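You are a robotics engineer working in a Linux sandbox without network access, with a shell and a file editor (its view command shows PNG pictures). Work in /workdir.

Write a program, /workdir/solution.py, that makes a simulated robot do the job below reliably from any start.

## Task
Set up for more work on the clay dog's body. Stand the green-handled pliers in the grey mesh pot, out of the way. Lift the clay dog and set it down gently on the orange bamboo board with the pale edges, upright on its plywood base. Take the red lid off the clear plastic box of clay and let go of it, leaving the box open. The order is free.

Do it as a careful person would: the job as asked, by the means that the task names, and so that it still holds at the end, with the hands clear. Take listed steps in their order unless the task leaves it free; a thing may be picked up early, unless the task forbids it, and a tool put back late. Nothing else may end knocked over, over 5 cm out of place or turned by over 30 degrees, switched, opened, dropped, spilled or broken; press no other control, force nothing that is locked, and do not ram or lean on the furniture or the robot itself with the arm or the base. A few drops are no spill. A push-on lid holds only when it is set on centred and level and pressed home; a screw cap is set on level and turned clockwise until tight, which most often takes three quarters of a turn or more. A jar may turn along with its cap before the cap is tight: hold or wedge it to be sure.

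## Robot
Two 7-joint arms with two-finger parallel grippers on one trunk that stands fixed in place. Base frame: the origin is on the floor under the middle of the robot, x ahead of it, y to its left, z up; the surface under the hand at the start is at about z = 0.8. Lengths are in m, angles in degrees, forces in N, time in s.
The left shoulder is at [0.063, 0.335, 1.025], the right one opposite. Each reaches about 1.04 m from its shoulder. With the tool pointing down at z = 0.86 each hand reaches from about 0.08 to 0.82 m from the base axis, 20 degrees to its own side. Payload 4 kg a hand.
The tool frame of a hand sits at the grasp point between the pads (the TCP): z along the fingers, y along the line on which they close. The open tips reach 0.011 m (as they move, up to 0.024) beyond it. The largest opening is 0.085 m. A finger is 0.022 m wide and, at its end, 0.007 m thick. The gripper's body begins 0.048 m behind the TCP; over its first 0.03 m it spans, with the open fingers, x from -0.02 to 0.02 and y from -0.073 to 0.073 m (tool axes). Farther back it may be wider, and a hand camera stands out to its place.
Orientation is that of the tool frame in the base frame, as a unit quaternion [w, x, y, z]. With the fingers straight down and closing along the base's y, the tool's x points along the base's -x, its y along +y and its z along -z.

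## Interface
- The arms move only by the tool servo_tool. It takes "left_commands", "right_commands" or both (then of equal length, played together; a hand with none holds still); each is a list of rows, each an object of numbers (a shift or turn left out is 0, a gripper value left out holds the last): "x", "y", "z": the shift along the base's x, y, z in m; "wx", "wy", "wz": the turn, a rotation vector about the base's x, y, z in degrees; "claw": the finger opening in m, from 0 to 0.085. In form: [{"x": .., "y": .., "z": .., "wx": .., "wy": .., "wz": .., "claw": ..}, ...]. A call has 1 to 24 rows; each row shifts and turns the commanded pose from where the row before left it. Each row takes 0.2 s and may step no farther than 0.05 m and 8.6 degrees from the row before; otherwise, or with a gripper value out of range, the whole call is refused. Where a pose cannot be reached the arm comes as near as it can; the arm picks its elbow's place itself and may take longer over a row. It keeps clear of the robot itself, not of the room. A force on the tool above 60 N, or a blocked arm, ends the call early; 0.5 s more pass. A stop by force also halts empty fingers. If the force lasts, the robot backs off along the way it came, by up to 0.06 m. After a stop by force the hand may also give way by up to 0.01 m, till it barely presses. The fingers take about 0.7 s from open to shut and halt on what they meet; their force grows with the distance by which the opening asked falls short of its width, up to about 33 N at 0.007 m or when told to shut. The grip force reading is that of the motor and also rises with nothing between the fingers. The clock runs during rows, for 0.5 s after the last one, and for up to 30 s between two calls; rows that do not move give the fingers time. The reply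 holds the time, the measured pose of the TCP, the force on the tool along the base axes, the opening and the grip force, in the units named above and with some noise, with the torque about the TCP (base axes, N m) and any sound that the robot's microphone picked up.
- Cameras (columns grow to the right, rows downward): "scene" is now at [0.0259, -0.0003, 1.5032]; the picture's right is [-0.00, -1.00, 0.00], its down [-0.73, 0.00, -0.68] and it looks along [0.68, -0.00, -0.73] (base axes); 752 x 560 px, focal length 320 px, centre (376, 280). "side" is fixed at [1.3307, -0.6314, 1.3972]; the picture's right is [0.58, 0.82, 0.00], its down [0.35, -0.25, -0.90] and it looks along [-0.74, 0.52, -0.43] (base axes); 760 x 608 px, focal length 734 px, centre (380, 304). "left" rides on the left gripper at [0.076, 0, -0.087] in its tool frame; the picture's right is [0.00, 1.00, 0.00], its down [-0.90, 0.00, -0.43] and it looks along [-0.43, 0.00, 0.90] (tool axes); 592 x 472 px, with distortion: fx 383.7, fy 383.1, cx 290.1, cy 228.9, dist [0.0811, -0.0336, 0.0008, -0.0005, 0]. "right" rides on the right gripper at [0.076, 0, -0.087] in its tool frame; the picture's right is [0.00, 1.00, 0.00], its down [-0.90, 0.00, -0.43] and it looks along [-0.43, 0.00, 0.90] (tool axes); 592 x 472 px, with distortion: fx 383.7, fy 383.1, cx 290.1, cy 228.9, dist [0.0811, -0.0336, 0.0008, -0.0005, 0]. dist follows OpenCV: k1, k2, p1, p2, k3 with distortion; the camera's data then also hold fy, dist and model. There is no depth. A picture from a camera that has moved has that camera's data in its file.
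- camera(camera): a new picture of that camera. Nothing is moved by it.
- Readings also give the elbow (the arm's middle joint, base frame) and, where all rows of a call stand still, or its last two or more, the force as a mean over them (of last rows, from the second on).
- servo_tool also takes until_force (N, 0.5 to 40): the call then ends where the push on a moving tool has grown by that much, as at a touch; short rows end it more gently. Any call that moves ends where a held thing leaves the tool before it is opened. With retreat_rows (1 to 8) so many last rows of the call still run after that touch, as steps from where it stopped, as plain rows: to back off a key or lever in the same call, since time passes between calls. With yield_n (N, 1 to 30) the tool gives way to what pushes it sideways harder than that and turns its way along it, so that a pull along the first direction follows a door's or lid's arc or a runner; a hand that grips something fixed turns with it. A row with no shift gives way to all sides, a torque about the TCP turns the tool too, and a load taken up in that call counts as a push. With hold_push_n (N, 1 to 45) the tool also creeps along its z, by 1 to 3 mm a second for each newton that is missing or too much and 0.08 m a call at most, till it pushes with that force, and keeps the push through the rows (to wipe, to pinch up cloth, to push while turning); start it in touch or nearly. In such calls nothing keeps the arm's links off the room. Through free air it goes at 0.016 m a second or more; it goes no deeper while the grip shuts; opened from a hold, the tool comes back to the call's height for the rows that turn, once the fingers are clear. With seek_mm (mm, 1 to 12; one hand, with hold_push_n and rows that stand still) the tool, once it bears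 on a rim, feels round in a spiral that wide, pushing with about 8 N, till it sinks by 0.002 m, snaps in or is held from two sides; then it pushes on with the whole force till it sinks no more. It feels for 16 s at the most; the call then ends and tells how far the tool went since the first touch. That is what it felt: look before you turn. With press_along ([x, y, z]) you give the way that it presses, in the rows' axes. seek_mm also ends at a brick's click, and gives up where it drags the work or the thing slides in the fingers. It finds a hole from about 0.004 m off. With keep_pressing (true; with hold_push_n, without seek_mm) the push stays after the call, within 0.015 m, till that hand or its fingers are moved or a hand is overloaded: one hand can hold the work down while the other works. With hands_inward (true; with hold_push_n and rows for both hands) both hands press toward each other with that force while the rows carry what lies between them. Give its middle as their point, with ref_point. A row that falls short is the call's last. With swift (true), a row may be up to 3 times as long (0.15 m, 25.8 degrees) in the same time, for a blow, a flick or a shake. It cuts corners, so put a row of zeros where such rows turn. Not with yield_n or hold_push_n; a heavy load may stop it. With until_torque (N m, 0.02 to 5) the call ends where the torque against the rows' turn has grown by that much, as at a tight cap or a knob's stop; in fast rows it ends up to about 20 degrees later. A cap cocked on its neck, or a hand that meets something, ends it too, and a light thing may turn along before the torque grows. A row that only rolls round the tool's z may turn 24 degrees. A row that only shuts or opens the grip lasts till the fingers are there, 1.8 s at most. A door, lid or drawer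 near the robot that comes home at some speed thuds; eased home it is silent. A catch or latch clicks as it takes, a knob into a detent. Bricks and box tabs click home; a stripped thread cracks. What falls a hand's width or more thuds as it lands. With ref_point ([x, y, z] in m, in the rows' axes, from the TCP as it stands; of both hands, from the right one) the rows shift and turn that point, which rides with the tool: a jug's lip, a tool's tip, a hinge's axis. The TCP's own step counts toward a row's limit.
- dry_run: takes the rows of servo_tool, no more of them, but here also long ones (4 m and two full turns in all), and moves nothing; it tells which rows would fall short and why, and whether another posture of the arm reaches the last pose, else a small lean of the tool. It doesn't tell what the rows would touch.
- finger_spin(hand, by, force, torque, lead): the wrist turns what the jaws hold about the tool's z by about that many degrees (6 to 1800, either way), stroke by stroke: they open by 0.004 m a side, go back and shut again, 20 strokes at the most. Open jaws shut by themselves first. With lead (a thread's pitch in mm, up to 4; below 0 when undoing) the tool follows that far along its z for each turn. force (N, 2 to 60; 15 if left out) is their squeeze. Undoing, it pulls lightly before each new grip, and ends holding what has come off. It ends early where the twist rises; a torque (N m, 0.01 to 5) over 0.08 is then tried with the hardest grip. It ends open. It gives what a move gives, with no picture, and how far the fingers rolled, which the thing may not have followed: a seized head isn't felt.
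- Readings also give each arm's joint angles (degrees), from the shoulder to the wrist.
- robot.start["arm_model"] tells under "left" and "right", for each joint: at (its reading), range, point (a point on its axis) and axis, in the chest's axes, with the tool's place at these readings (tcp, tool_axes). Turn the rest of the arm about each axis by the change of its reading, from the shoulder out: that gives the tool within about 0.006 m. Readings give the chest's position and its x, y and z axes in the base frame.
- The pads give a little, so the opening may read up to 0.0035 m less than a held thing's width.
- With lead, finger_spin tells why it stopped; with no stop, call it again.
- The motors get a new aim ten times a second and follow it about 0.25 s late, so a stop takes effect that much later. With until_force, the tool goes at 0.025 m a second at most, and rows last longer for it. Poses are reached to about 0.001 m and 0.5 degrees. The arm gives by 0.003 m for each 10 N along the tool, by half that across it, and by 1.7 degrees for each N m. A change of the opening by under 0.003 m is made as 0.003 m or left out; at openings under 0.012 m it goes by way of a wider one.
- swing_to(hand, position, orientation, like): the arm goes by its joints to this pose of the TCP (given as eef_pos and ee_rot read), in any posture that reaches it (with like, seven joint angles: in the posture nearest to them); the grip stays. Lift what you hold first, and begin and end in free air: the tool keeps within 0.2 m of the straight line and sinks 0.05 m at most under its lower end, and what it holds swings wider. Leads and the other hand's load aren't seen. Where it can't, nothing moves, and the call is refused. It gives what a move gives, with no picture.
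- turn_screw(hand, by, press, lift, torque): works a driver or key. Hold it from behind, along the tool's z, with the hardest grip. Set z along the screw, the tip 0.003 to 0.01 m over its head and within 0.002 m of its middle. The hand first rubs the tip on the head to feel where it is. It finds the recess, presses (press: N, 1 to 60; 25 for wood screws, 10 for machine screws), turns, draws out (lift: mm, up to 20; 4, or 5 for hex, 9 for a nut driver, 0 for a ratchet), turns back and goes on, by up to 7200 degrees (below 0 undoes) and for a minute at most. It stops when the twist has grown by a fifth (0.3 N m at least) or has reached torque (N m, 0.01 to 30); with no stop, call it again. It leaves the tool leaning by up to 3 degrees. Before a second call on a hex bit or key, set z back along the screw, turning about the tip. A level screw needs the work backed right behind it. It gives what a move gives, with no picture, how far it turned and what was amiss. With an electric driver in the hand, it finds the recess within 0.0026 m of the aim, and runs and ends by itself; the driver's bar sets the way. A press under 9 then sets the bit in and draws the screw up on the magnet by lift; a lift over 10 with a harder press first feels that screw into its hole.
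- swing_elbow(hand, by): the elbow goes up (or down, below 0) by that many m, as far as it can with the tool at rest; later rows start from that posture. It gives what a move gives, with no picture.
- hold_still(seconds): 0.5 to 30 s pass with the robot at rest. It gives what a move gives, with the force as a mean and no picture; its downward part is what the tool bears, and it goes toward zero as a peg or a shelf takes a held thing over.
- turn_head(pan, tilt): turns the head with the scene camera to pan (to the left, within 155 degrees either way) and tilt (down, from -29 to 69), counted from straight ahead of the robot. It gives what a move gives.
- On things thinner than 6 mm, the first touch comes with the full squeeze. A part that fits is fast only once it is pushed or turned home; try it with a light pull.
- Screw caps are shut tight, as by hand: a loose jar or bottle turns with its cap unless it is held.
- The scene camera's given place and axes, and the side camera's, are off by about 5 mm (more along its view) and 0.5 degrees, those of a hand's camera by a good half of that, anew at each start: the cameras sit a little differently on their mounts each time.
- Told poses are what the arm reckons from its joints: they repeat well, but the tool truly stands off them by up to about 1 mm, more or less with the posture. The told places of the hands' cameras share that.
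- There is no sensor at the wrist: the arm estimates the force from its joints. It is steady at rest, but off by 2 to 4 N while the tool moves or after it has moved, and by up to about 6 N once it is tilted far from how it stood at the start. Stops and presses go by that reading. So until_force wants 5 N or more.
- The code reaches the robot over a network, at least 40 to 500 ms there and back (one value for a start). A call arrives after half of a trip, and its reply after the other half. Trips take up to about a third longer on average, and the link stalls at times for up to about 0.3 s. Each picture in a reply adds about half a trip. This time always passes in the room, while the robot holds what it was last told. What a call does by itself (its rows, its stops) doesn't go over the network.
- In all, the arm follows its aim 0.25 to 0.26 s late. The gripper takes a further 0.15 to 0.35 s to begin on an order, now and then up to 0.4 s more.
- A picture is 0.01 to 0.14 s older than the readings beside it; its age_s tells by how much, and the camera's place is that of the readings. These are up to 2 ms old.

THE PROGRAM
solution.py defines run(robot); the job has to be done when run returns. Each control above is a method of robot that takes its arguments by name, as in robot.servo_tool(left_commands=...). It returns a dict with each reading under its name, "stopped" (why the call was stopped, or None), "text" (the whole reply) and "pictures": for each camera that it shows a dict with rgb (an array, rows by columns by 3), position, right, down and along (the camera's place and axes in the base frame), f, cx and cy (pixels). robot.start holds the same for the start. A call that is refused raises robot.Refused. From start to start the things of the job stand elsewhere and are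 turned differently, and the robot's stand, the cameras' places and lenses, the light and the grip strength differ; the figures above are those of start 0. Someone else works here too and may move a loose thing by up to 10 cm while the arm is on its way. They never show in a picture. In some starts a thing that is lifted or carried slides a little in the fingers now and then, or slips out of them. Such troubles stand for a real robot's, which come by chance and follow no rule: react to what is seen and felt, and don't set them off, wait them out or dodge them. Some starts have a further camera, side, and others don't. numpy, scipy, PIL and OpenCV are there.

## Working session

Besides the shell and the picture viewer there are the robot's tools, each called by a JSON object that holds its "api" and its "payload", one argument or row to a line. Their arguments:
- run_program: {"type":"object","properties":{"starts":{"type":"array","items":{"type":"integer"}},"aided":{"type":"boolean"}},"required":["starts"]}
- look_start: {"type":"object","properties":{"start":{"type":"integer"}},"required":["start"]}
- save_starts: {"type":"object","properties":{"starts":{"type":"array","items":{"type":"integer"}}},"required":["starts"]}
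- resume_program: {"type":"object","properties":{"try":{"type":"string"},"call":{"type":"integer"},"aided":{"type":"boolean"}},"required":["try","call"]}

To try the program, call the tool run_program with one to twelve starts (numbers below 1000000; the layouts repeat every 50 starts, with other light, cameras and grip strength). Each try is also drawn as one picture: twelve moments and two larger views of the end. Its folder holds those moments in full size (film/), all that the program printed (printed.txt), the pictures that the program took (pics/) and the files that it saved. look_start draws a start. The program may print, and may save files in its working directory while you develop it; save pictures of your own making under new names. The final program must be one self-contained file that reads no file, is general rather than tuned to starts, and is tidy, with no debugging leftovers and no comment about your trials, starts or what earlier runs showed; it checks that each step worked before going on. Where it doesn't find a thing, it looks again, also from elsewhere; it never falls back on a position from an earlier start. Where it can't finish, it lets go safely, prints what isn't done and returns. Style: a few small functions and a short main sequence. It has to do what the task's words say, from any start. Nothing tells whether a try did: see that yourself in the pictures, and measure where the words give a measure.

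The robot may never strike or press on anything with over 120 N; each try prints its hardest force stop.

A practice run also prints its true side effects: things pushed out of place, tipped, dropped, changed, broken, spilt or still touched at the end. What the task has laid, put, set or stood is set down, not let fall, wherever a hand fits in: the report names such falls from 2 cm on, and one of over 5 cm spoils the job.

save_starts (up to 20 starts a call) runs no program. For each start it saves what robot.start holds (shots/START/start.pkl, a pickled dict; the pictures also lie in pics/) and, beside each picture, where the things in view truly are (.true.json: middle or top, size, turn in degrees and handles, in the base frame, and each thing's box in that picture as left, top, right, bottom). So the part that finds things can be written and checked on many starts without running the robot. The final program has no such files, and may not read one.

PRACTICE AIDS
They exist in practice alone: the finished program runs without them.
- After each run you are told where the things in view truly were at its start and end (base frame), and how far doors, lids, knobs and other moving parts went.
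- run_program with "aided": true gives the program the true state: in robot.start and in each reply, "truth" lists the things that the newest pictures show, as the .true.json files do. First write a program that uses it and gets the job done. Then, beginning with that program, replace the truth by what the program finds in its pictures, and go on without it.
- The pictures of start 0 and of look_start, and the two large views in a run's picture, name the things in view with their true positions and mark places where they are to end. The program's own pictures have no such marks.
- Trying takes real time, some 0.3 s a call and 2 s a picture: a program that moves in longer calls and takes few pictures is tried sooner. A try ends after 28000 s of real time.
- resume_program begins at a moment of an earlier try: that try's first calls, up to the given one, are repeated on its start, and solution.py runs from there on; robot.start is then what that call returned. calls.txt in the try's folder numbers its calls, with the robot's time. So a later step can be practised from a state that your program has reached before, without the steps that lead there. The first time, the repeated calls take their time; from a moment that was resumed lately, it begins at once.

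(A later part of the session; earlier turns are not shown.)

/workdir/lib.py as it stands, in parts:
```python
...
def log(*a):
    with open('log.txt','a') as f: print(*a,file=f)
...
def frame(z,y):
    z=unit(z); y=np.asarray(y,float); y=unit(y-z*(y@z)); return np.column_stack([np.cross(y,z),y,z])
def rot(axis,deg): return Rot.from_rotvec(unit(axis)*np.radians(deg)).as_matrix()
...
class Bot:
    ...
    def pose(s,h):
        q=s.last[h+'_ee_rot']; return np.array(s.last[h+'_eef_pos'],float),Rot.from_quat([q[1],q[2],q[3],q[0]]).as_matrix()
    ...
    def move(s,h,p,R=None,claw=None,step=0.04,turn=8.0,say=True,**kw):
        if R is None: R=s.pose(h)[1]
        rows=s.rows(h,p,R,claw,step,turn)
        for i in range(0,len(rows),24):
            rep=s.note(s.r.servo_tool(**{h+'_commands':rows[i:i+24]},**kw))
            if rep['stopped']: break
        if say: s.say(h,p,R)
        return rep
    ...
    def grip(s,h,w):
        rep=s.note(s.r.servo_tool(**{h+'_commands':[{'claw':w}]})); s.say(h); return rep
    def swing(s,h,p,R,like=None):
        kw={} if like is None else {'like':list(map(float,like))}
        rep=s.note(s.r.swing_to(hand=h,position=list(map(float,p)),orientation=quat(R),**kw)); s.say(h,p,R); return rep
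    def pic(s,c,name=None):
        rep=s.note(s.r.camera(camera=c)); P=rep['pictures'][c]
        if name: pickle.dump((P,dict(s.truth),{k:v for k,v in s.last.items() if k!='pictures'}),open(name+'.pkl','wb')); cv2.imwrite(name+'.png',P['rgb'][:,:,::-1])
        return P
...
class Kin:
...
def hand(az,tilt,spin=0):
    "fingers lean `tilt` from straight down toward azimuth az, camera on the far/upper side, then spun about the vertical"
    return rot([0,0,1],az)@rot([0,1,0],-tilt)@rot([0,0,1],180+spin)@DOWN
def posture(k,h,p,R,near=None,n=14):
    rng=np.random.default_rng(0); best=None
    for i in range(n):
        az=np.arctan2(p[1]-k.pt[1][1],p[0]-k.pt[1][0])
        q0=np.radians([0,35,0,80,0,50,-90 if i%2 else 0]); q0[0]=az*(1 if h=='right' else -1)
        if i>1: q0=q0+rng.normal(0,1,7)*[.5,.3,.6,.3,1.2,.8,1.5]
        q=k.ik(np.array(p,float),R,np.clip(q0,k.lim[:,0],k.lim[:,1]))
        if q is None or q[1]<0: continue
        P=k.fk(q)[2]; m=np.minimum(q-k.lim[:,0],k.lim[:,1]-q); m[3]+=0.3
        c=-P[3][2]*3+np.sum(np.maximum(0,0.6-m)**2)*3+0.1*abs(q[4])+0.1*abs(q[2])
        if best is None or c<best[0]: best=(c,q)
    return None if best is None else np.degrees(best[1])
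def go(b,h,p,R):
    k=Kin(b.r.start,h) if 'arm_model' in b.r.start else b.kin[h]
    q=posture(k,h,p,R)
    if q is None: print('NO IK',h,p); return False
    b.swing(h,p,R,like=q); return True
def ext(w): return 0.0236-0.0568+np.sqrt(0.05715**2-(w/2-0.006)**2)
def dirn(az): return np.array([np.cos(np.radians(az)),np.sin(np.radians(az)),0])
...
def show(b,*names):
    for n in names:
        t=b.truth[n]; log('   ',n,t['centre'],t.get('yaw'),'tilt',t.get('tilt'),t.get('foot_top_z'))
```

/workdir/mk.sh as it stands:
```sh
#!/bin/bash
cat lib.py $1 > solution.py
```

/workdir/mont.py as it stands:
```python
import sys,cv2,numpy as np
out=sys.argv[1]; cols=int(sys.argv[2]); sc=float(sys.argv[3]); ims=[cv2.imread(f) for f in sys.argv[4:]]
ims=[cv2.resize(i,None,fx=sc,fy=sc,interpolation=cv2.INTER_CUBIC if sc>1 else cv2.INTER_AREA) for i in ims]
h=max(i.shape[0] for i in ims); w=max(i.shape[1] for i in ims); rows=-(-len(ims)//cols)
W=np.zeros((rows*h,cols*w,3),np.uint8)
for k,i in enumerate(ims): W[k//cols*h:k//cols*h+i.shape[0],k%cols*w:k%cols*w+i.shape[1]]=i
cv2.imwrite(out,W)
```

{"api": "run_program", "payload": {
  "starts": [13],
  "aided": true
}}

```text
start 13: the program ran to its end; ended at 54 s after 21 calls; force stops 0; side effects: muscle chart was pushed out of place; turntable was changed; picture: runs/012_start13/film.png
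truly, at the start (base frame, m): long-nosed pliers middle [0.843, 0.108, 0.871], turned -121.0 degrees; tool pot middle [0.428, 0.345, 0.849], turned -103.0 degrees; clay dog model middle [0.599, -0.475, 0.923], turned -3.0 degrees; bamboo board middle [0.938, 0.052, 0.86], turned -69.0 degrees; scrap box middle [0.52, 0.02, 0.83], turned 0.0 degrees; lid middle [0.52, 0.02, 0.859], turned 0.0 degrees; thick clay roll middle [0.518, 0.022, 0.82]; clay strip middle [0.64, -0.429, 0.823]
truly, at the end (base frame, m): long-nosed pliers middle [0.814, 0.004, 0.871], turned -125.0 degrees; tool pot middle [0.428, 0.345, 0.849], turned -103.0 degrees; clay dog model middle [0.599, -0.475, 0.923], turned -3.0 degrees; bamboo board middle [0.899, 0.0, 0.86], turned -46.0 degrees; scrap box middle [0.52, 0.02, 0.83], turned 0.0 degrees
truly, parts that move: pliers arm turns from 0 (shut) to 32 (open) degrees: 0 at the start, 0 to 0.7 on the way, 0.7 at the end; plywood turntable turns from 0 (shut) to 360 (open) degrees: 0 at the start, -2.2 to 20.6 on the way, 20.6 at the end; left bench drawer slides from 0 (shut) to 360 (open) mm: 0 at the start, 0 to 0 on the way, 0 at the end
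26 [[0.52, 0.77, 0.38], [0.86, -0.46, -0.23], [0.0, 0.44, -0.9]]
```

```bash
cd /workdir; d=$(ls -d runs/*|tail -1); sed 's/ M \[[^]]*\]//' $d/log.txt; cd $d; python3 ../../mont.py ../../view/a.png 4 0.62 p0.png p1.png p2.png p3.png p4.png p5.png s4.png s5.png
```

```text
t9.9 right [ 0.4005 -0.3502  1.3   ] err [ 0.5 -0.2  0. ] 0.1 F [0.3, 1.0, -0.6] w 0.0853 g 0.0 q [-80, 28, -131, 72, 41, 104, -33]  
t21.8 left [0.7534 0.1508 1.0201] err [ 0.2 -0.1 -0.4] 0.4 F [-1.2, 1.4, 0.6] w 0.0853 g 0.0 q [8, 41, -7, 57, -4, 58, -69]  
t23.4 left [0.8493 0.153  0.9306] err [-0.1 -0.1  1.2] 0.5 F [-0.4, 0.0, 0.3] w 0.0663 g 0.2 q [7, 62, -6, 32, -5, 63, -67]  
t27.3 left [0.871  0.1406 0.8753] err [-1.   1.  -0.2] 0.2 F [0.5, 0.8, 0.4] w 0.0663 g 0.0 q [8, 68, -5, 27, -5, 60, -67]  
t29.5 left [0.8707 0.1528 0.8779]  F [-9.3, 13.3, 4.0] w 0.0317 g 28.3 q [8, 68, -5, 28, -4, 60, -66]  
    long-nosed pliers [0.841, 0.12, 0.886] -119.0 tilt 38 [0.864, 0.908]
t31.8 left [0.8685 0.152  0.8792] err [ -3.5  12.4 -16.3] 1.9 F [-15.7, 25.5, -1.8] w 0.0289 g 32.5 q [8, 70, -5, 22, -4, 66, -67]  
t33.3 left [0.8235 0.119  0.9754] err [ 51.5 -20.6  -0.1] 3.7 F [-0.6, 0.9, 2.0] w 0.0 g 24.5 q [10, 53, -6, 44, -6, 55, -69] stopped in row 3 (left hand): the held thing left the tool; the comman 
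    long-nosed pliers [0.814, 0.004, 0.871] -125.0 tilt 180 [0.865, 0.876]
t38.2 left [0.4422 0.3272 1.0804] err [ -0.1  -0.7 -10.3] 0.5 F [-0.9, 0.4, -1.1] w 0.0 g 25.4 q [-97, 73, -111, 127, 35, 30, 32]  
    long-nosed pliers [0.814, 0.004, 0.871] -125.0 tilt 180 [0.865, 0.876]
t40.5 left [0.4652 0.2999 1.034 ] err [-1.3  0.8 -0.1] 0.2 F [-0.1, 1.7, -1.2] w 0.0 g 25.5 q [-91, 72, -100, 131, 41, 18, 32]  
t45.7 left [0.4424 0.3277 0.9315] err [ 0.1 -0.2  0.8] 0.2 F [-0.8, 0.5, -0.9] w 0.0 g 24.5 q [-95, 85, -85, 134, 50, 17, 42]  
    long-nosed pliers [0.814, 0.004, 0.871] -125.0 tilt 180 [0.865, 0.876]
    tool pot [0.428, 0.345, 0.849] -103.0 tilt 0 [0.8, 0.898]
t48.6 left [0.4422 0.3275 0.9315]  F [-0.6, 0.4, -1.5] w 0.0853 g 0.0 q [-95, 85, -85, 134, 50, 17, 42]  
t49.8 left [0.3943 0.3858 0.9582] err [0.3 0.3 0.1] 0.2 F [-0.9, 1.0, -1.4] w 0.0853 g 0.0 q [-108, 91, -97, 130, 40, 38, 49]  
    long-nosed pliers [0.814, 0.004, 0.871] -125.0 tilt 180 [0.865, 0.876]
    tool pot [0.428, 0.345, 0.849] -103.0 tilt 0 [0.8, 0.898]
t53.6 left [0.3944 0.3862 1.207 ] err [ 0.4  0.7 -1.1] 0.2 F [-1.5, 0.5, -0.5] w 0.0853 g 0.1 q [-106, 69, -127, 109, 18, 54, 36]  
```

View /workdir/view/a.png

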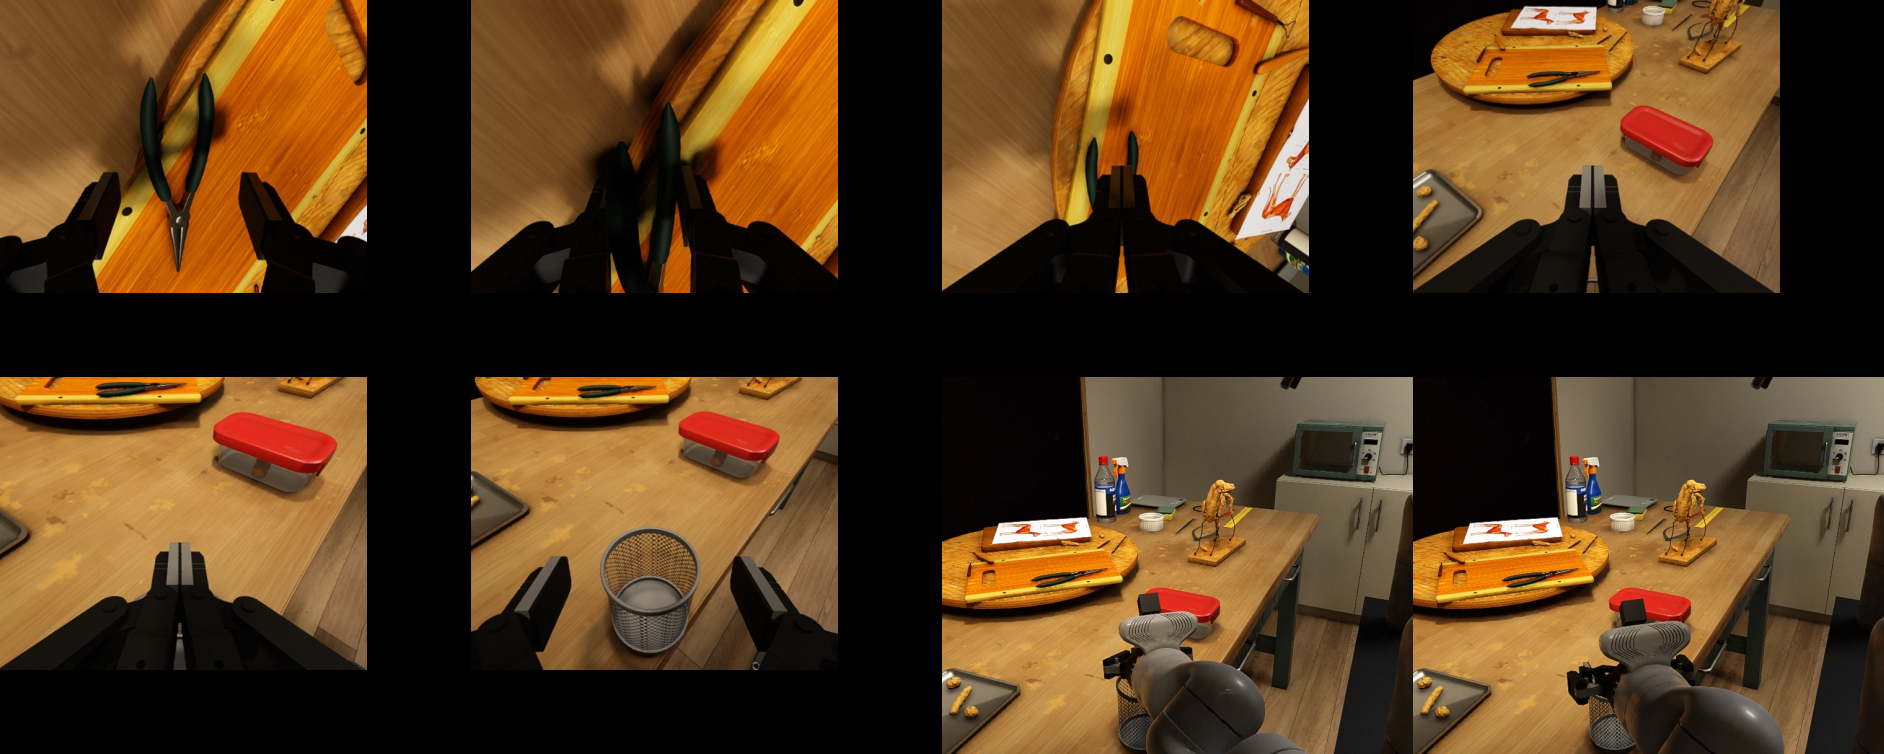

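```bash
cd /workdir
cat > e8.py <<'E'
def run(robot):
    b=Bot(robot); T=b.truth; k=Kin(robot.start,'left')
    t=T['long-nosed pliers']; pot=np.array(T['tool pot']['centre']); yaw=t['yaw']
    G=np.array(t['centre'])+dirn(yaw)*-0.056+dirn(yaw+90)*-0.0115; G[2]=0.8715
    go(b,'right',[0.40,-0.05,1.15],hand(80,70))
    for tau in range(0,40,2):
        R=rot(dirn(yaw),tau)@frame([0,0,-1],np.cross(-Z,-dirn(yaw)))
        s=ext(0.011)-(0.0045+0.0055*np.sin(np.radians(tau)))/np.cos(np.radians(tau)); p=G-R[:,2]*s
        if np.linalg.norm(p-R[:,2]*0.309+Z*0.03-k.pt[1])<0.722: break
    log(tau)
    go(b,'left',p-R[:,2]*0.05+Z*0.1-[0.1,0,0],R)
    b.move('left',p-R[:,2]*0.06,R,claw=0.024); b.pic('left','p0')
    b.move('left',p,R,step=0.005,until_force=6)
    b.grip('left',0.0); b.pic('left','p1'); show(b,'long-nosed pliers')
    b.move('left',p+Z*0.02,R,step=0.01)
    b.move('left',p+Z*0.1-[0.1,0,0],R); b.pic('left','p2'); show(b,'long-nosed pliers')
    nose=G+dirn(yaw)*0.144+dirn(yaw+90)*0.022; n_t=R.T@(nose-p); a_t=R.T@dirn(yaw)
    az=-50; lean=20
    R2=hand(az,90-lean)
    tip=np.array([pot[0],pot[1],0.807])-dirn(az)*0.018
    p2=tip-R2@n_t
    b.move('left',p2+Z*0.16,R2); b.pic('right','p3'); b.pic('scene','c3'); show(b,'long-nosed pliers')
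    ax=R2@a_t
    b.move('left',p2-ax*0.11,R2)
    b.move('left',p2,R2,step=0.01,until_force=6);b.pic('right','p4'); b.pic('side','s4'); show(b,'long-nosed pliers','tool pot')
    b.grip('left',0.024)
    b.move('left',p2-R2[:,2]*0.08,R2,step=0.01);b.pic('right','p5'); b.pic('side','s5'); show(b,'long-nosed pliers','tool pot')
    b.move('left',p2-R2[:,2]*0.08+Z*0.25,R2)
E
./mk.sh e8.py
```

```text
(no output)
```

{"api": "run_program", "payload": {
  "starts": [13],
  "aided": true
}}

```text
start 13: the program ran to its end; ended at 48 s after 22 calls; force stops 0; side effects: none; picture: runs/013_start13/film.png
truly, at the start (base frame, m): long-nosed pliers middle [0.843, 0.108, 0.871], turned -121.0 degrees; tool pot middle [0.428, 0.345, 0.849], turned -103.0 degrees; clay dog model middle [0.599, -0.475, 0.923], turned -3.0 degrees; bamboo board middle [0.938, 0.052, 0.86], turned -69.0 degrees; scrap box middle [0.52, 0.02, 0.83], turned 0.0 degrees; lid middle [0.52, 0.02, 0.859], turned 0.0 degrees; thick clay roll middle [0.518, 0.022, 0.82]; clay strip middle [0.64, -0.429, 0.823]
truly, at the end (base frame, m): long-nosed pliers middle [0.52, 0.425, 0.806], turned 54.0 degrees; tool pot middle [0.403, 0.331, 0.849], turned -122.0 degrees; clay dog model middle [0.599, -0.475, 0.923], turned -3.0 degrees; bamboo board middle [0.938, 0.052, 0.86], turned -69.0 degrees; scrap box middle [0.52, 0.02, 0.83], turned 0.0 degrees; lid middle [0.52, 0.02, 0.859], turned 0.0 degrees; pliers arm middle [0.527, 0.39, 0.805], turned to 3.6 degrees (shut 0.0, open 32.0)
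truly, parts that move: pliers arm turns from 0 (shut) to 32 (open) degrees: 0 at the start, 0 to 32 on the way, 3.6 at the end; plywood turntable turns from 0 (shut) to 360 (open) degrees: 0 at the start, 0 to 0 on the way, 0 at the end; left bench drawer slides from 0 (shut) to 360 (open) mm: 0 at the start, 0 to 0 on the way, 0 at the end
```

```bash
cd /workdir; d=$(ls -d runs/*|tail -1); sed 's/ M \[[^]]*\]//;s/ q \[[^]]*\]//' $d/log.txt; cd $d; python3 ../../mont.py ../../view/a.png 4 0.62 p0.png p1.png p2.png p3.png p4.png p5.png c3.png s5.png
```

```text
t5.5 right [ 0.4006 -0.0505  1.1505] err [ 0.6 -0.5  0.5] 0.2 F [-0.7, 2.3, -0.8] w 0.0853 g 0.0  
24
t17.2 left [0.7386 0.1764 1.0321] err [-0.2  0.5 -0.2] 0.2 F [-0.1, 0.0, 0.0] w 0.0853 g 0.0  
t18.9 left [0.8354 0.1775 0.942 ] err [ 0.1 -0.5  0.5] 0.4 F [-1.0, 1.1, -0.6] w 0.0237 g 0.1  
t22.8 left [0.8561 0.166  0.8856] err [-0.1  0.6 -1. ] 0.2 F [-0.9, 1.0, 0.8] w 0.0237 g 0.0  
t24.4 left [0.8563 0.1664 0.8856]  F [-1.0, 0.5, 0.1] w 0.0127 g 33.0  
    long-nosed pliers [0.842, 0.108, 0.871] -122.0 tilt 0 [0.865, 0.877]
t26.2 left [0.8562 0.1652 0.9069] err [-0.  -0.2  0.3] 0.1 F [0.2, 0.7, -3.0] w 0.0127 g 32.8  
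t27.9 left [0.756  0.1653 0.9858] err [-0.2 -0.1 -0.8] 0.1 F [-0.6, 1.4, -2.2] w 0.0127 g 33.0  
    long-nosed pliers [0.742, 0.107, 0.971] -123.0 tilt 0 [0.965, 0.977]
t33.0 left [0.4484 0.3523 1.1108] err [ 0.3 -0.1 -0.2] 0.3 F [-1.3, 1.4, -3.6] w 0.0127 g 32.9  
    long-nosed pliers [0.441, 0.346, 1.049] 125.0 tilt 72 [0.957, 1.141]
t35.2 left [0.4727 0.3235 1.0544] err [ 0.4 -0.  -0. ] 0.6 F [-0.9, 2.3, -1.9] w 0.0127 g 32.9  
t39.1 left [0.4581 0.3407 0.9922] err [ 10.  -11.7  41.2] 0.3 F [-0.6, 1.9, -1.2] w 0.0127 g 32.7 stopped in row 9 (left hand): the force on the tool changed by as much 
    long-nosed pliers [0.447, 0.339, 0.932] 125.0 tilt 67 [0.843, 1.022]
    tool pot [0.403, 0.331, 0.849] -121.0 tilt 0 [0.8, 0.898]
t42.2 left [0.4573 0.3408 0.9921]  F [-0.5, 1.6, -1.3] w 0.0237 g 0.0  
t44.9 left [0.399 0.41  0.979] err [-0.7  0.1  0.6] 0.3 F [-0.5, 1.2, -2.1] w 0.0237 g 0.1  
    long-nosed pliers [0.52, 0.425, 0.806] 54.0 tilt 180 [0.8, 0.811]
    tool pot [0.403, 0.331, 0.849] -122.0 tilt 0 [0.8, 0.898]
t48.2 left [0.3997 0.4093 1.2284] err [-0.  -0.6 -0. ] 0.3 F [0.3, 1.9, -1.5] w 0.0237 g 0.1  
```

View /workdir/view/a.png

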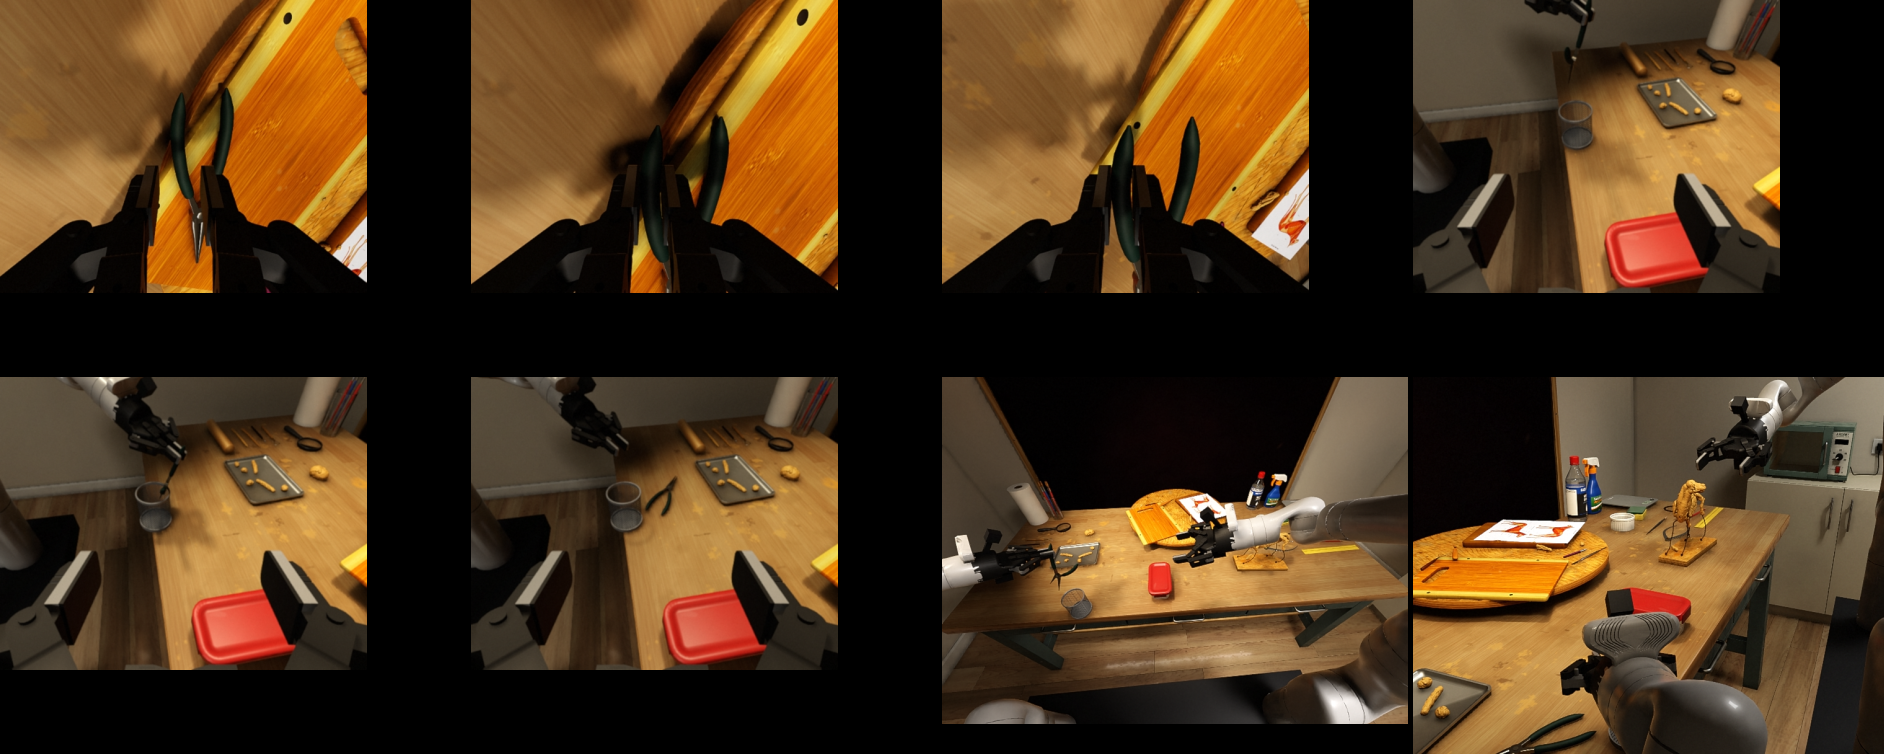

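```bash
cd /workdir
python3 - <<'E'
s=open('lib.py').read()
s=s.replace("if q is None or q[1]<0: continue","if q is None: continue").replace("0.1*abs(q[4])+0.1*abs(q[2])","0.1*abs(q[4])+0.15*abs(q[2])+0.15*abs(q[0])")
open('lib.py','w').write(s)
E
cat > e9.py <<'E'
def wrap(a): return (a+180)%360-180
def radial(k,p): return np.degrees(np.arctan2(p[1]-k.pt[1][1],p[0]-k.pt[1][0]))
def stretch(k,p,R): return np.linalg.norm(p-R[:,2]*0.309-k.pt[1])
def align(a,b):
    return Rot.align_vectors([b],[a])[0].as_matrix()
def peek(b,h,*names):
    b.pic('scene'); p,R=b.pose(h)
    for n in names:
        t=b.truth[n]; log('   ',n,t['centre'],t.get('yaw'),'tilt',t.get('tilt'),'in hand',np.round(R.T@(np.array(t['centre'])-p)*1000).tolist())
PL,DOG,POT='long-nosed pliers','clay dog model','tool pot'
def pliers(b):
    T=b.truth; k=b.kin['left']
    for again in range(2):
        t=T[PL]; yaw=t['yaw']
        G=np.array(t['centre'])+dirn(yaw)*-0.056+dirn(yaw+90)*-0.0115; G[2]=0.8715
        for tau in range(0,40,2):
            R=rot(dirn(yaw),tau)@frame([0,0,-1],np.cross(-Z,-dirn(yaw)))
            s=ext(0.011)-(0.0045+0.0055*np.sin(np.radians(tau)))/np.cos(np.radians(tau)); p=G-R[:,2]*s
            if stretch(k,p+Z*0.05-[0.01,0,0],R)<0.722: break
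        if not again: b.move('left',p-R[:,2]*0.05+Z*0.12-[0.1,0,0],R)
        b.move('left',p-R[:,2]*0.05,R,claw=0.024); b.pic('left','p0'); show(b,PL)
    b.move('left',p,R,step=0.005,until_force=6)
    b.grip('left',0.0); b.pic('left','p1'); peek(b,'left',PL)
    b.move('left',p+Z*0.02,R,step=0.01)
    b.move('left',p+Z*0.1-[0.1,0,0],R); b.pic('left','p2'); peek(b,'left',PL,POT)
    n_t=R.T@(G+dirn(yaw)*0.139+dirn(yaw+90)*0.0043-p); a_t=R.T@dirn(yaw-16)
    for again in range(2):
        pot=np.array(T[POT]['centre']); az=radial(k,pot)-75
        R2=hand(az,90); R2=align(R2@a_t,-Z)@R2
        tip=np.array([pot[0],pot[1],0.807]); p2=tip-R2@n_t
        b.move('left',p2+Z*(0.13 if again else 0.2),R2); b.pic('left','p3'); peek(b,'left',PL,POT)
    b.move('left',p2+Z*0.03,R2,step=0.02)
    b.move('left',p2-Z*0.01,R2,step=0.004,until_force=5); peek(b,'left',PL,POT)
    p2=b.pose('left')[0]+Z*0.001; b.move('left',p2,R2)
    b.grip('left',0.024); peek(b,'left',PL,POT)
    b.move('left',p2-R2[:,2]*0.07,R2,step=0.01); b.pic('left','p5');peek(b,'left',PL,POT)
    b.move('left',p2-R2[:,2]*0.07+Z*0.25,R2,claw=0.085)
def dog_grip(o,h,lean,spin,level):
    return o*[1,1,0]+dirn(h)*0.012+dirn(h+90)*-0.020+Z*(level+0.160+0.012*(lean/50)**2),hand(h,lean,spin)
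def dog_now(b): t=b.truth[DOG]; return np.array(t['centre']),t['yaw']+90
def take_dog(b,h,lean,spin):
    for again in range(2):
        o,hd=dog_now(b); p,R=dog_grip(o,hd,lean,spin,0.8)
        if not again: go(b,h,p-R[:,2]*0.09+Z*0.16,R)
        b.move(h,p-R[:,2]*0.09,R); b.pic(h,'d0'+h); show(b,DOG)
    b.move(h,p,R,step=0.01,until_force=8); b.grip(h,0.0); peek(b,h,DOG)
    b.move(h,p+Z*0.02,R,step=0.005); b.pic(h,'d1'+h); peek(b,h,DOG)
    return o,hd
def put_dog(b,h):
    p,R=b.pose(h); b.move(h,p-Z*0.04,R,step=0.002,until_force=6); peek(b,h,DOG)
    p,R=b.pose(h); b.grip(h,0.085); b.move(h,p-R[:,2]*0.08,R,step=0.02); b.move(h,p-R[:,2]*0.12+Z*0.1,R); peek(b,h,DOG)
def dog(b):
    T=b.truth; k=b.kin['right']; board=np.array(T['bamboo board']['centre']); o,hd=dog_now(b)
    stage=board+[-0.40,-0.30,0]; goal=-40
    rel=wrap(hd-radial(k,o))
    lean,spin=(25,0) if abs(rel)<100 else (0,180)
    o,hd=take_dog(b,'right',lean,spin)
    q7=wrap(hd+spin-radial(k,o)); q7b=wrap(goal+spin-radial(k,stage)); turn=q7b-q7+radial(k,stage)-radial(k,o)
    n=int(abs(turn)/60)+1
    p,R=dog_grip(stage,hd,lean,spin,0.82); b.move('right',p,R,step=0.025); peek(b,'right',DOG)
    for i in range(n):
        p,R=dog_grip(stage,hd+turn*(i+1)/n,lean,spin,0.82); b.move('right',p,R,step=0.025,turn=6)
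    peek(b,'right',DOG); put_dog(b,'right')
    go(b,'right',[0.35,-0.5,1.25],hand(-20,25))
    take_dog(b,'left',48,0); o,hd=dog_now(b); k=b.kin['left']
    p,R=dog_grip(o,hd,48,0,0.89); b.move('left',p,R,step=0.02)
    tgt=board+dirn(21)*-0.035+dirn(111)*0.018
    p,R=dog_grip(tgt,5,48,0,0.885); log('stretch',stretch(k,p,R)); b.move('left',p,R,step=0.025,turn=6); peek(b,'left',DOG)
    put_dog(b,'left')
def lid(b):
    T=b.truth; b.move('left',[0.45,0.3,1.25],hand(0,25)); b.pic('scene'); c=np.array(T['lid']['centre']); show(b,'lid')
    R=hand(0,70); g=np.array([c[0]-0.056,c[1],0.8185])
    b.move('right',[0.38,-0.15,1.2],hand(20,40))
    b.swing('right',g+[-0.015,0,0.17],R,like=[70,50,-26,113,-82,-93,9])
    b.move('right',g+[-0.045,0,0.08],R); b.pic('right','l0'); c=np.array(T['lid']['centre']); show(b,'lid');g=np.array([c[0]-0.056,c[1],0.8185])
    b.move('right',g+[-0.045,0,0.02],R,step=0.02)
    b.move('right',g+[-0.02,0,0.002],R,step=0.005,until_force=6)
    b.move('right',g,R,step=0.005,until_force=6); b.grip('right',0.0)
    Rl=hand(0,-10); p=c+[-0.035,0.043,0]; p[2]=0.91
    b.move('left',p+[0.05,0.02,0.17],Rl,claw=0.03); b.move('left',p,Rl)
    b.move('left',p-[0,0,0.035],Rl,step=0.002,until_force=5)
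    p=b.pose('left')[0]+[0,0,0.0008]; b.move('left',p,Rl); b.grip('left',0.0)
    for dz in (0.005,0.01,0.015,0.02,0.03,0.05): b.move('left',p+[0,0,dz],Rl,step=0.002)
    b.pic('right','l1'); show(b,'lid','scrap box')
    b.move('left',p+[0.02,-0.16,0.05],Rl,step=0.02)
    b.move('left',p+[0.02,-0.16,-0.03],Rl,step=0.02); b.pic('left'); show(b,'lid')
    b.move('left',p+[0.02,-0.16,-0.06],Rl,step=0.003,until_force=5); p=b.pose('left')[0]; b.grip('left',0.03); b.move('left',p+[0.03,0,0.15],Rl)
    b.grip('right',0.085); b.move('right',g+[-0.045,0,0.015],R,step=0.01); b.move('right',g+[-0.045,0,0.15],R); b.pic('scene','end'); show(b,'lid','scrap box',PL,DOG)
def run(robot):
    b=Bot(robot); b.kin={h:Kin(robot.start,h) for h in ('left','right')}
    go(b,'left',[0.48,0.28,1.28],hand(0,25)); go(b,'right',[0.47,-0.27,1.3],hand(0,25))
    pliers(b); b.move('left',[0.35,0.4,1.28],hand(0,25)); dog(b); lid(b)
E
./mk.sh e9.py
```

```text
(no output)
```

{"api": "run_program", "payload": {
  "starts": [13],
  "aided": true
}}

```text
start 13: the program ran to its end; ended at 205 s after 108 calls; force stops 0; side effects: none; picture: runs/014_start13/film.png
truly, at the start (base frame, m): long-nosed pliers middle [0.843, 0.108, 0.871], turned -121.0 degrees; tool pot middle [0.428, 0.345, 0.849], turned -103.0 degrees; clay dog model middle [0.599, -0.475, 0.923], turned -3.0 degrees; bamboo board middle [0.938, 0.052, 0.86], turned -69.0 degrees; scrap box middle [0.52, 0.02, 0.83], turned 0.0 degrees; lid middle [0.52, 0.02, 0.859], turned 0.0 degrees; thick clay roll middle [0.518, 0.022, 0.82]; clay strip middle [0.64, -0.429, 0.823]
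truly, at the end (base frame, m): long-nosed pliers middle [0.434, 0.36, 0.883], turned -109.0 degrees; tool pot middle [0.427, 0.345, 0.849], turned -102.0 degrees; clay dog model middle [0.9, 0.055, 0.988], turned -87.0 degrees; bamboo board middle [0.944, 0.056, 0.86], turned -71.0 degrees; scrap box middle [0.52, 0.02, 0.83], turned 0.0 degrees; thick clay roll middle [0.518, 0.022, 0.82]; lid middle [0.541, -0.139, 0.818], turned 0.0 degrees; steel spatula middle [0.792, -0.178, 0.858], turned -97.0 degrees; purple clay shaper middle [0.836, -0.177, 0.858], turned -109.0 degrees; middle bench drawer middle [0.621, -0.1, 0.663], slid to 0.0 (shut 0.0, open 0.36); pliers arm middle [0.415, 0.375, 0.906], turned to -0.0 degrees (shut 0.0, open 32.0); clay nugget middle [0.856, -0.248, 0.86]; clay twist middle [0.937, -0.169, 0.862]; clay strip middle [0.95, 0.02, 0.888]
truly, parts that move: pliers arm turns from 0 (shut) to 32 (open) degrees: 0 at the start, 0 to 0.2 on the way, -0 at the end; plywood turntable turns from 0 (shut) to 360 (open) degrees: 0 at the start, -2.4 to 0 on the way, -2.4 at the end; left bench drawer slides from 0 (shut) to 360 (open) mm: 0 at the start, 0 to 0 on the way, 0 at the end; calipers leg turns from -10 (shut) to 70 (open) degrees: 0 at the start, 0 to 0 on the way, 0 at the end; right bench drawer slides from 0 (shut) to 360 (open) mm: 0 at the start, 0 to 0 on the way, 0 at the end; middle bench drawer slides from 0 (shut) to 360 (open) mm: 0 at the start, 0 to 0 on the way, 0 at the end
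NO IK right [ 0.61960062 -0.46406316  1.21      ]
```

```bash
cd /workdir; cat > lg.sh <<'E'
#!/bin/bash
sed -E 's/ M \[[^]]*\]//;s/ q \[[^]]*\]//;s/err \[[^]]*\] 0\.[0-9] //;s/ g [0-9.]+//;s/stopped in row [0-9]+ \([a-z]+ hand\): //;s/the force on the tool changed.*/TOUCH/;s/\.0([],])/\1/g;s/  +/ /g;s/long-nosed //;s/clay dog model/dog/' $1/log.txt
E
chmod +x lg.sh; d=$(ls -d runs/*|tail -1); ./lg.sh $d | grep -E '^ |TOUCH|err|stretch|w 0.0[0-7][0-9]+ *$' | grep -vE '^t.*w 0.0(127|237)' | cut -c1-130
```

```text
t22.2 left [0.8403 0.1752 0.9336] F [-0.5, 0.6, -0.3] w 0.0239 
 pliers [0.843, 0.108, 0.871] -121.0 tilt 0 [0.865, 0.876]
t23.6 left [0.84 0.1742 0.9331] F [-0.6, 1.2, 0.2] w 0.0239 
 pliers [0.843, 0.108, 0.871] -121.0 tilt 0 [0.865, 0.876]
t26.8 left [0.8572 0.1655 0.8866] F [0, -0.1, 0.3] w 0.0239 
 pliers [0.843, 0.108, 0.871] -123.0 tilt 0 in hand [-56, 10, 21]
 pliers [0.742, 0.108, 0.971] -123.0 tilt 1 in hand [-56, 11, 21]
 tool pot [0.428, 0.345, 0.849] -103.0 tilt 0 in hand [-15, -398, -14]
 pliers [0.443, 0.354, 1.089] -139.0 tilt 91 in hand [-58, 9, 23]
 tool pot [0.428, 0.345, 0.849] -103.0 tilt 0 in hand [-294, -32, 2]
 pliers [0.442, 0.353, 1.017] -141.0 tilt 90 in hand [-58, 10, 22]
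 tool pot [0.428, 0.345, 0.849] -103.0 tilt 0 in hand [-223, -19, 8]
 pliers [0.442, 0.354, 0.892] -140.0 tilt 90 in hand [-57, 9, 23]
 tool pot [0.428, 0.345, 0.849] -103.0 tilt 0 in hand [-103, 13, 22]
 pliers [0.444, 0.357, 0.891] -141.0 tilt 90 in hand [-58, 6, 21]
 tool pot [0.428, 0.345, 0.849] -103.0 tilt 0 in hand [-104, 14, 23]
 pliers [0.434, 0.36, 0.883] -109.0 tilt 121 in hand [-68, 13, 84]
 tool pot [0.427, 0.345, 0.849] -102.0 tilt 0 in hand [-104, 15, 92]
 dog [0.599, -0.475, 0.923] -3.0 tilt 0 [0.8, 1.046]
 dog [0.599, -0.475, 0.923] -3.0 tilt 0 [0.8, 1.046]
t69.2 right [ 0.6189 -0.4639 0.9596] F [-3.4, 1.9, 1.6] w 0.0536 
 dog [0.6, -0.475, 0.923] -3.0 tilt 0 in hand [12, 18, 37]
t71.4 right [ 0.6206 -0.4641 0.9803] F [-0.8, 1.5, -10.6] w 0.0536 
 dog [0.601, -0.475, 0.943] -3.0 tilt 0 in hand [12, 19, 37]
t75.2 right [ 0.558 -0.2369 0.9808] F [1, 1.8, -8.5] w 0.0536 
 dog [0.538, -0.247, 0.944] -3.0 tilt 0 in hand [11, 19, 37]
t78.4 right [ 0.5404 -0.2251 0.9788] F [-0.1, 1.8, -9.4] w 0.0536 
t81.3 right [ 0.5195 -0.2339 0.9799] F [-0.3, 0.3, -10.5] w 0.0536 
t84.0 right [ 0.5157 -0.2574 0.9806] F [-0.1, 3.1, -8.5] w 0.0536 
t86.8 right [ 0.5345 -0.2712 0.9784] F [-0.5, 1.5, -10.1] w 0.0536 
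 dog [0.537, -0.249, 0.942] -129.0 tilt 0 in hand [12, 19, 36]
t90.7 right [ 0.5348 -0.2713 0.9598] F [-0.6, 1.7, -8.4] w 0.0536 TOUCH
 dog [0.538, -0.249, 0.923] -129.0 tilt 0 in hand [12, 19, 37]
 dog [0.538, -0.249, 0.923] -129.0 tilt 0 in hand [11, 18, 257]
 dog [0.538, -0.249, 0.923] -129.0 tilt 0 [0.8, 1.046]
 dog [0.538, -0.249, 0.923] -129.0 tilt 0 [0.8, 1.046]
t122.8 left [ 0.5351 -0.2718 0.9713] F [0, 4.2, -1] w 0.052 
 dog [0.539, -0.25, 0.923] -130.0 tilt 0 in hand [-43, -19, 24]
t124.9 left [ 0.5343 -0.2724 0.9888] F [0.3, 1.5, -9.8] w 0.052 
 dog [0.539, -0.251, 0.941] -130.0 tilt 0 in hand [-42, -20, 25]
t128.2 left [ 0.5348 -0.2746 1.0636] F [0, 1.5, -9.3] w 0.052 
stretch 0.7368060834404523
t133.3 left [0.9118 0.0383 1.036 ] F [0.2, 2.6, -6.4] w 0.052 
 dog [0.899, 0.056, 0.988] -87.0 tilt 0 in hand [-43, -19, 24]
t135.0 left [0.9125 0.0366 1.0361] F [0.5, 1.1, -5.6] w 0.052 TOUCH
 dog [0.9, 0.055, 0.988] -87.0 tilt 0 in hand [-43, -19, 24]
 dog [0.9, 0.055, 0.988] -87.0 tilt 0 in hand [-111, -17, 203]
 lid [0.52, 0.02, 0.859] 0.0 tilt 0 [0.851, 0.868]
 lid [0.52, 0.02, 0.859] 0.0 tilt 0 [0.851, 0.868]
t167.2 right [0.4639 0.0207 0.8183] F [-2.8, 1.4, 0.5] w 0.0767 
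t170.4 left [0.5345 0.0835 1.0803] F [0.6, 0.9, 0.3] w 0.0299 
t172.4 left [0.4849 0.0625 0.91 ] F [0.1, 0.6, -0.5] w 0.0299 
t175.9 left [0.4849 0.0627 0.8887] F [0.5, 1.6, 2.4] w 0.0299 TOUCH
t177.6 left [0.4852 0.0626 0.8886] F [0.5, 1.2, 0.6] w 0.0299 
t179.2 left [0.485 0.0628 0.8896] F [-0.8, 2.1, 2.9] w 0.012 
t180.6 left [0.4846 0.0624 0.8914] F [1.3, 1.9, -4.8] w 0.012 
t182.4 left [0.4854 0.0629 0.8971] F [0.1, 1.7, -13] w 0.012 
t183.9 left [0.4852 0.0625 0.91 ] F [0, -0.3, -0.8] w 0.012 
t184.9 left [0.4854 0.0628 0.9081] F [0.3, -0.3, 0] w 0.012 
t186.9 left [0.4841 0.0626 0.92 ] F [0.5, 1.1, -1.7] w 0.012 
t189.7 left [0.4852 0.0628 0.9399] F [0.4, -0.2, -1.5] w 0.012 
 lid [0.521, 0.02, 0.909] 0.0 tilt 2 [0.898, 0.921]
 scrap box [0.52, 0.02, 0.83] 0.0 tilt 0 [0.8, 0.861]
t192.7 left [ 0.5046 -0.0976 0.9398] F [0.7, 2, 0.6] w 0.012 
t194.5 left [ 0.5053 -0.0968 0.8599] F [0.4, 0.6, 0] w 0.012 
 lid [0.541, -0.139, 0.829] 0.0 tilt 2 [0.818, 0.841]
t197.0 left [ 0.5052 -0.0963 0.8483] F [1.5, 0.9, 1.8] w 0.012 TOUCH
t198.3 left [ 0.5051 -0.0963 0.8482] F [1.6, 0.8, 1] w 0.0299 
t200.3 left [ 0.5352 -0.0961 0.999 ] F [1, 1.4, -0.1] w 0.0299 
 lid [0.541, -0.139, 0.818] 0.0 tilt 0 [0.81, 0.827]
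 scrap box [0.52, 0.02, 0.83] 0.0 tilt 0 [0.8, 0.861]
 pliers [0.434, 0.36, 0.883] -109.0 tilt 121 [0.798, 0.967]
 dog [0.9, 0.055, 0.988] -87.0 tilt 0 [0.865, 1.111]
```

```bash
cd /workdir
ls runs; ./lg.sh runs/014_start13 | grep -A1 stretch; grep -n "t133.3\|t128.2" runs/014_start13/log.txt
```

```text
003_start0
004_start0
005_start0
006_start0
007_start0
008_start0
009_start0
010_start0
010_start10
010_start11
010_start18
011_start13
012_start13
013_start13
014_start13
stretch 0.7368060834404523
t133.3 left [0.9118 0.0383 1.036 ] F [0.2, 2.6, -6.4] w 0.052 
67:t128.2 left [ 0.5348 -0.2746  1.0636] err [-0.5 -0.6  2.5] 0.4 F [0.0, 1.5, -9.3] M [-0.12, 0.08, -0.15] w 0.052 g 31.4 q [54, 36, -5, 72, 33, 29, -40]  
69:t133.3 left [0.9118 0.0383 1.036 ] err [ -0.8   0.9 -20.1] 0.7 F [0.2, 2.6, -6.4] M [-0.21, 0.06, -0.08] w 0.052 g 31.9 q [27, 68, 4, 9, 22, 62, -35]  
```

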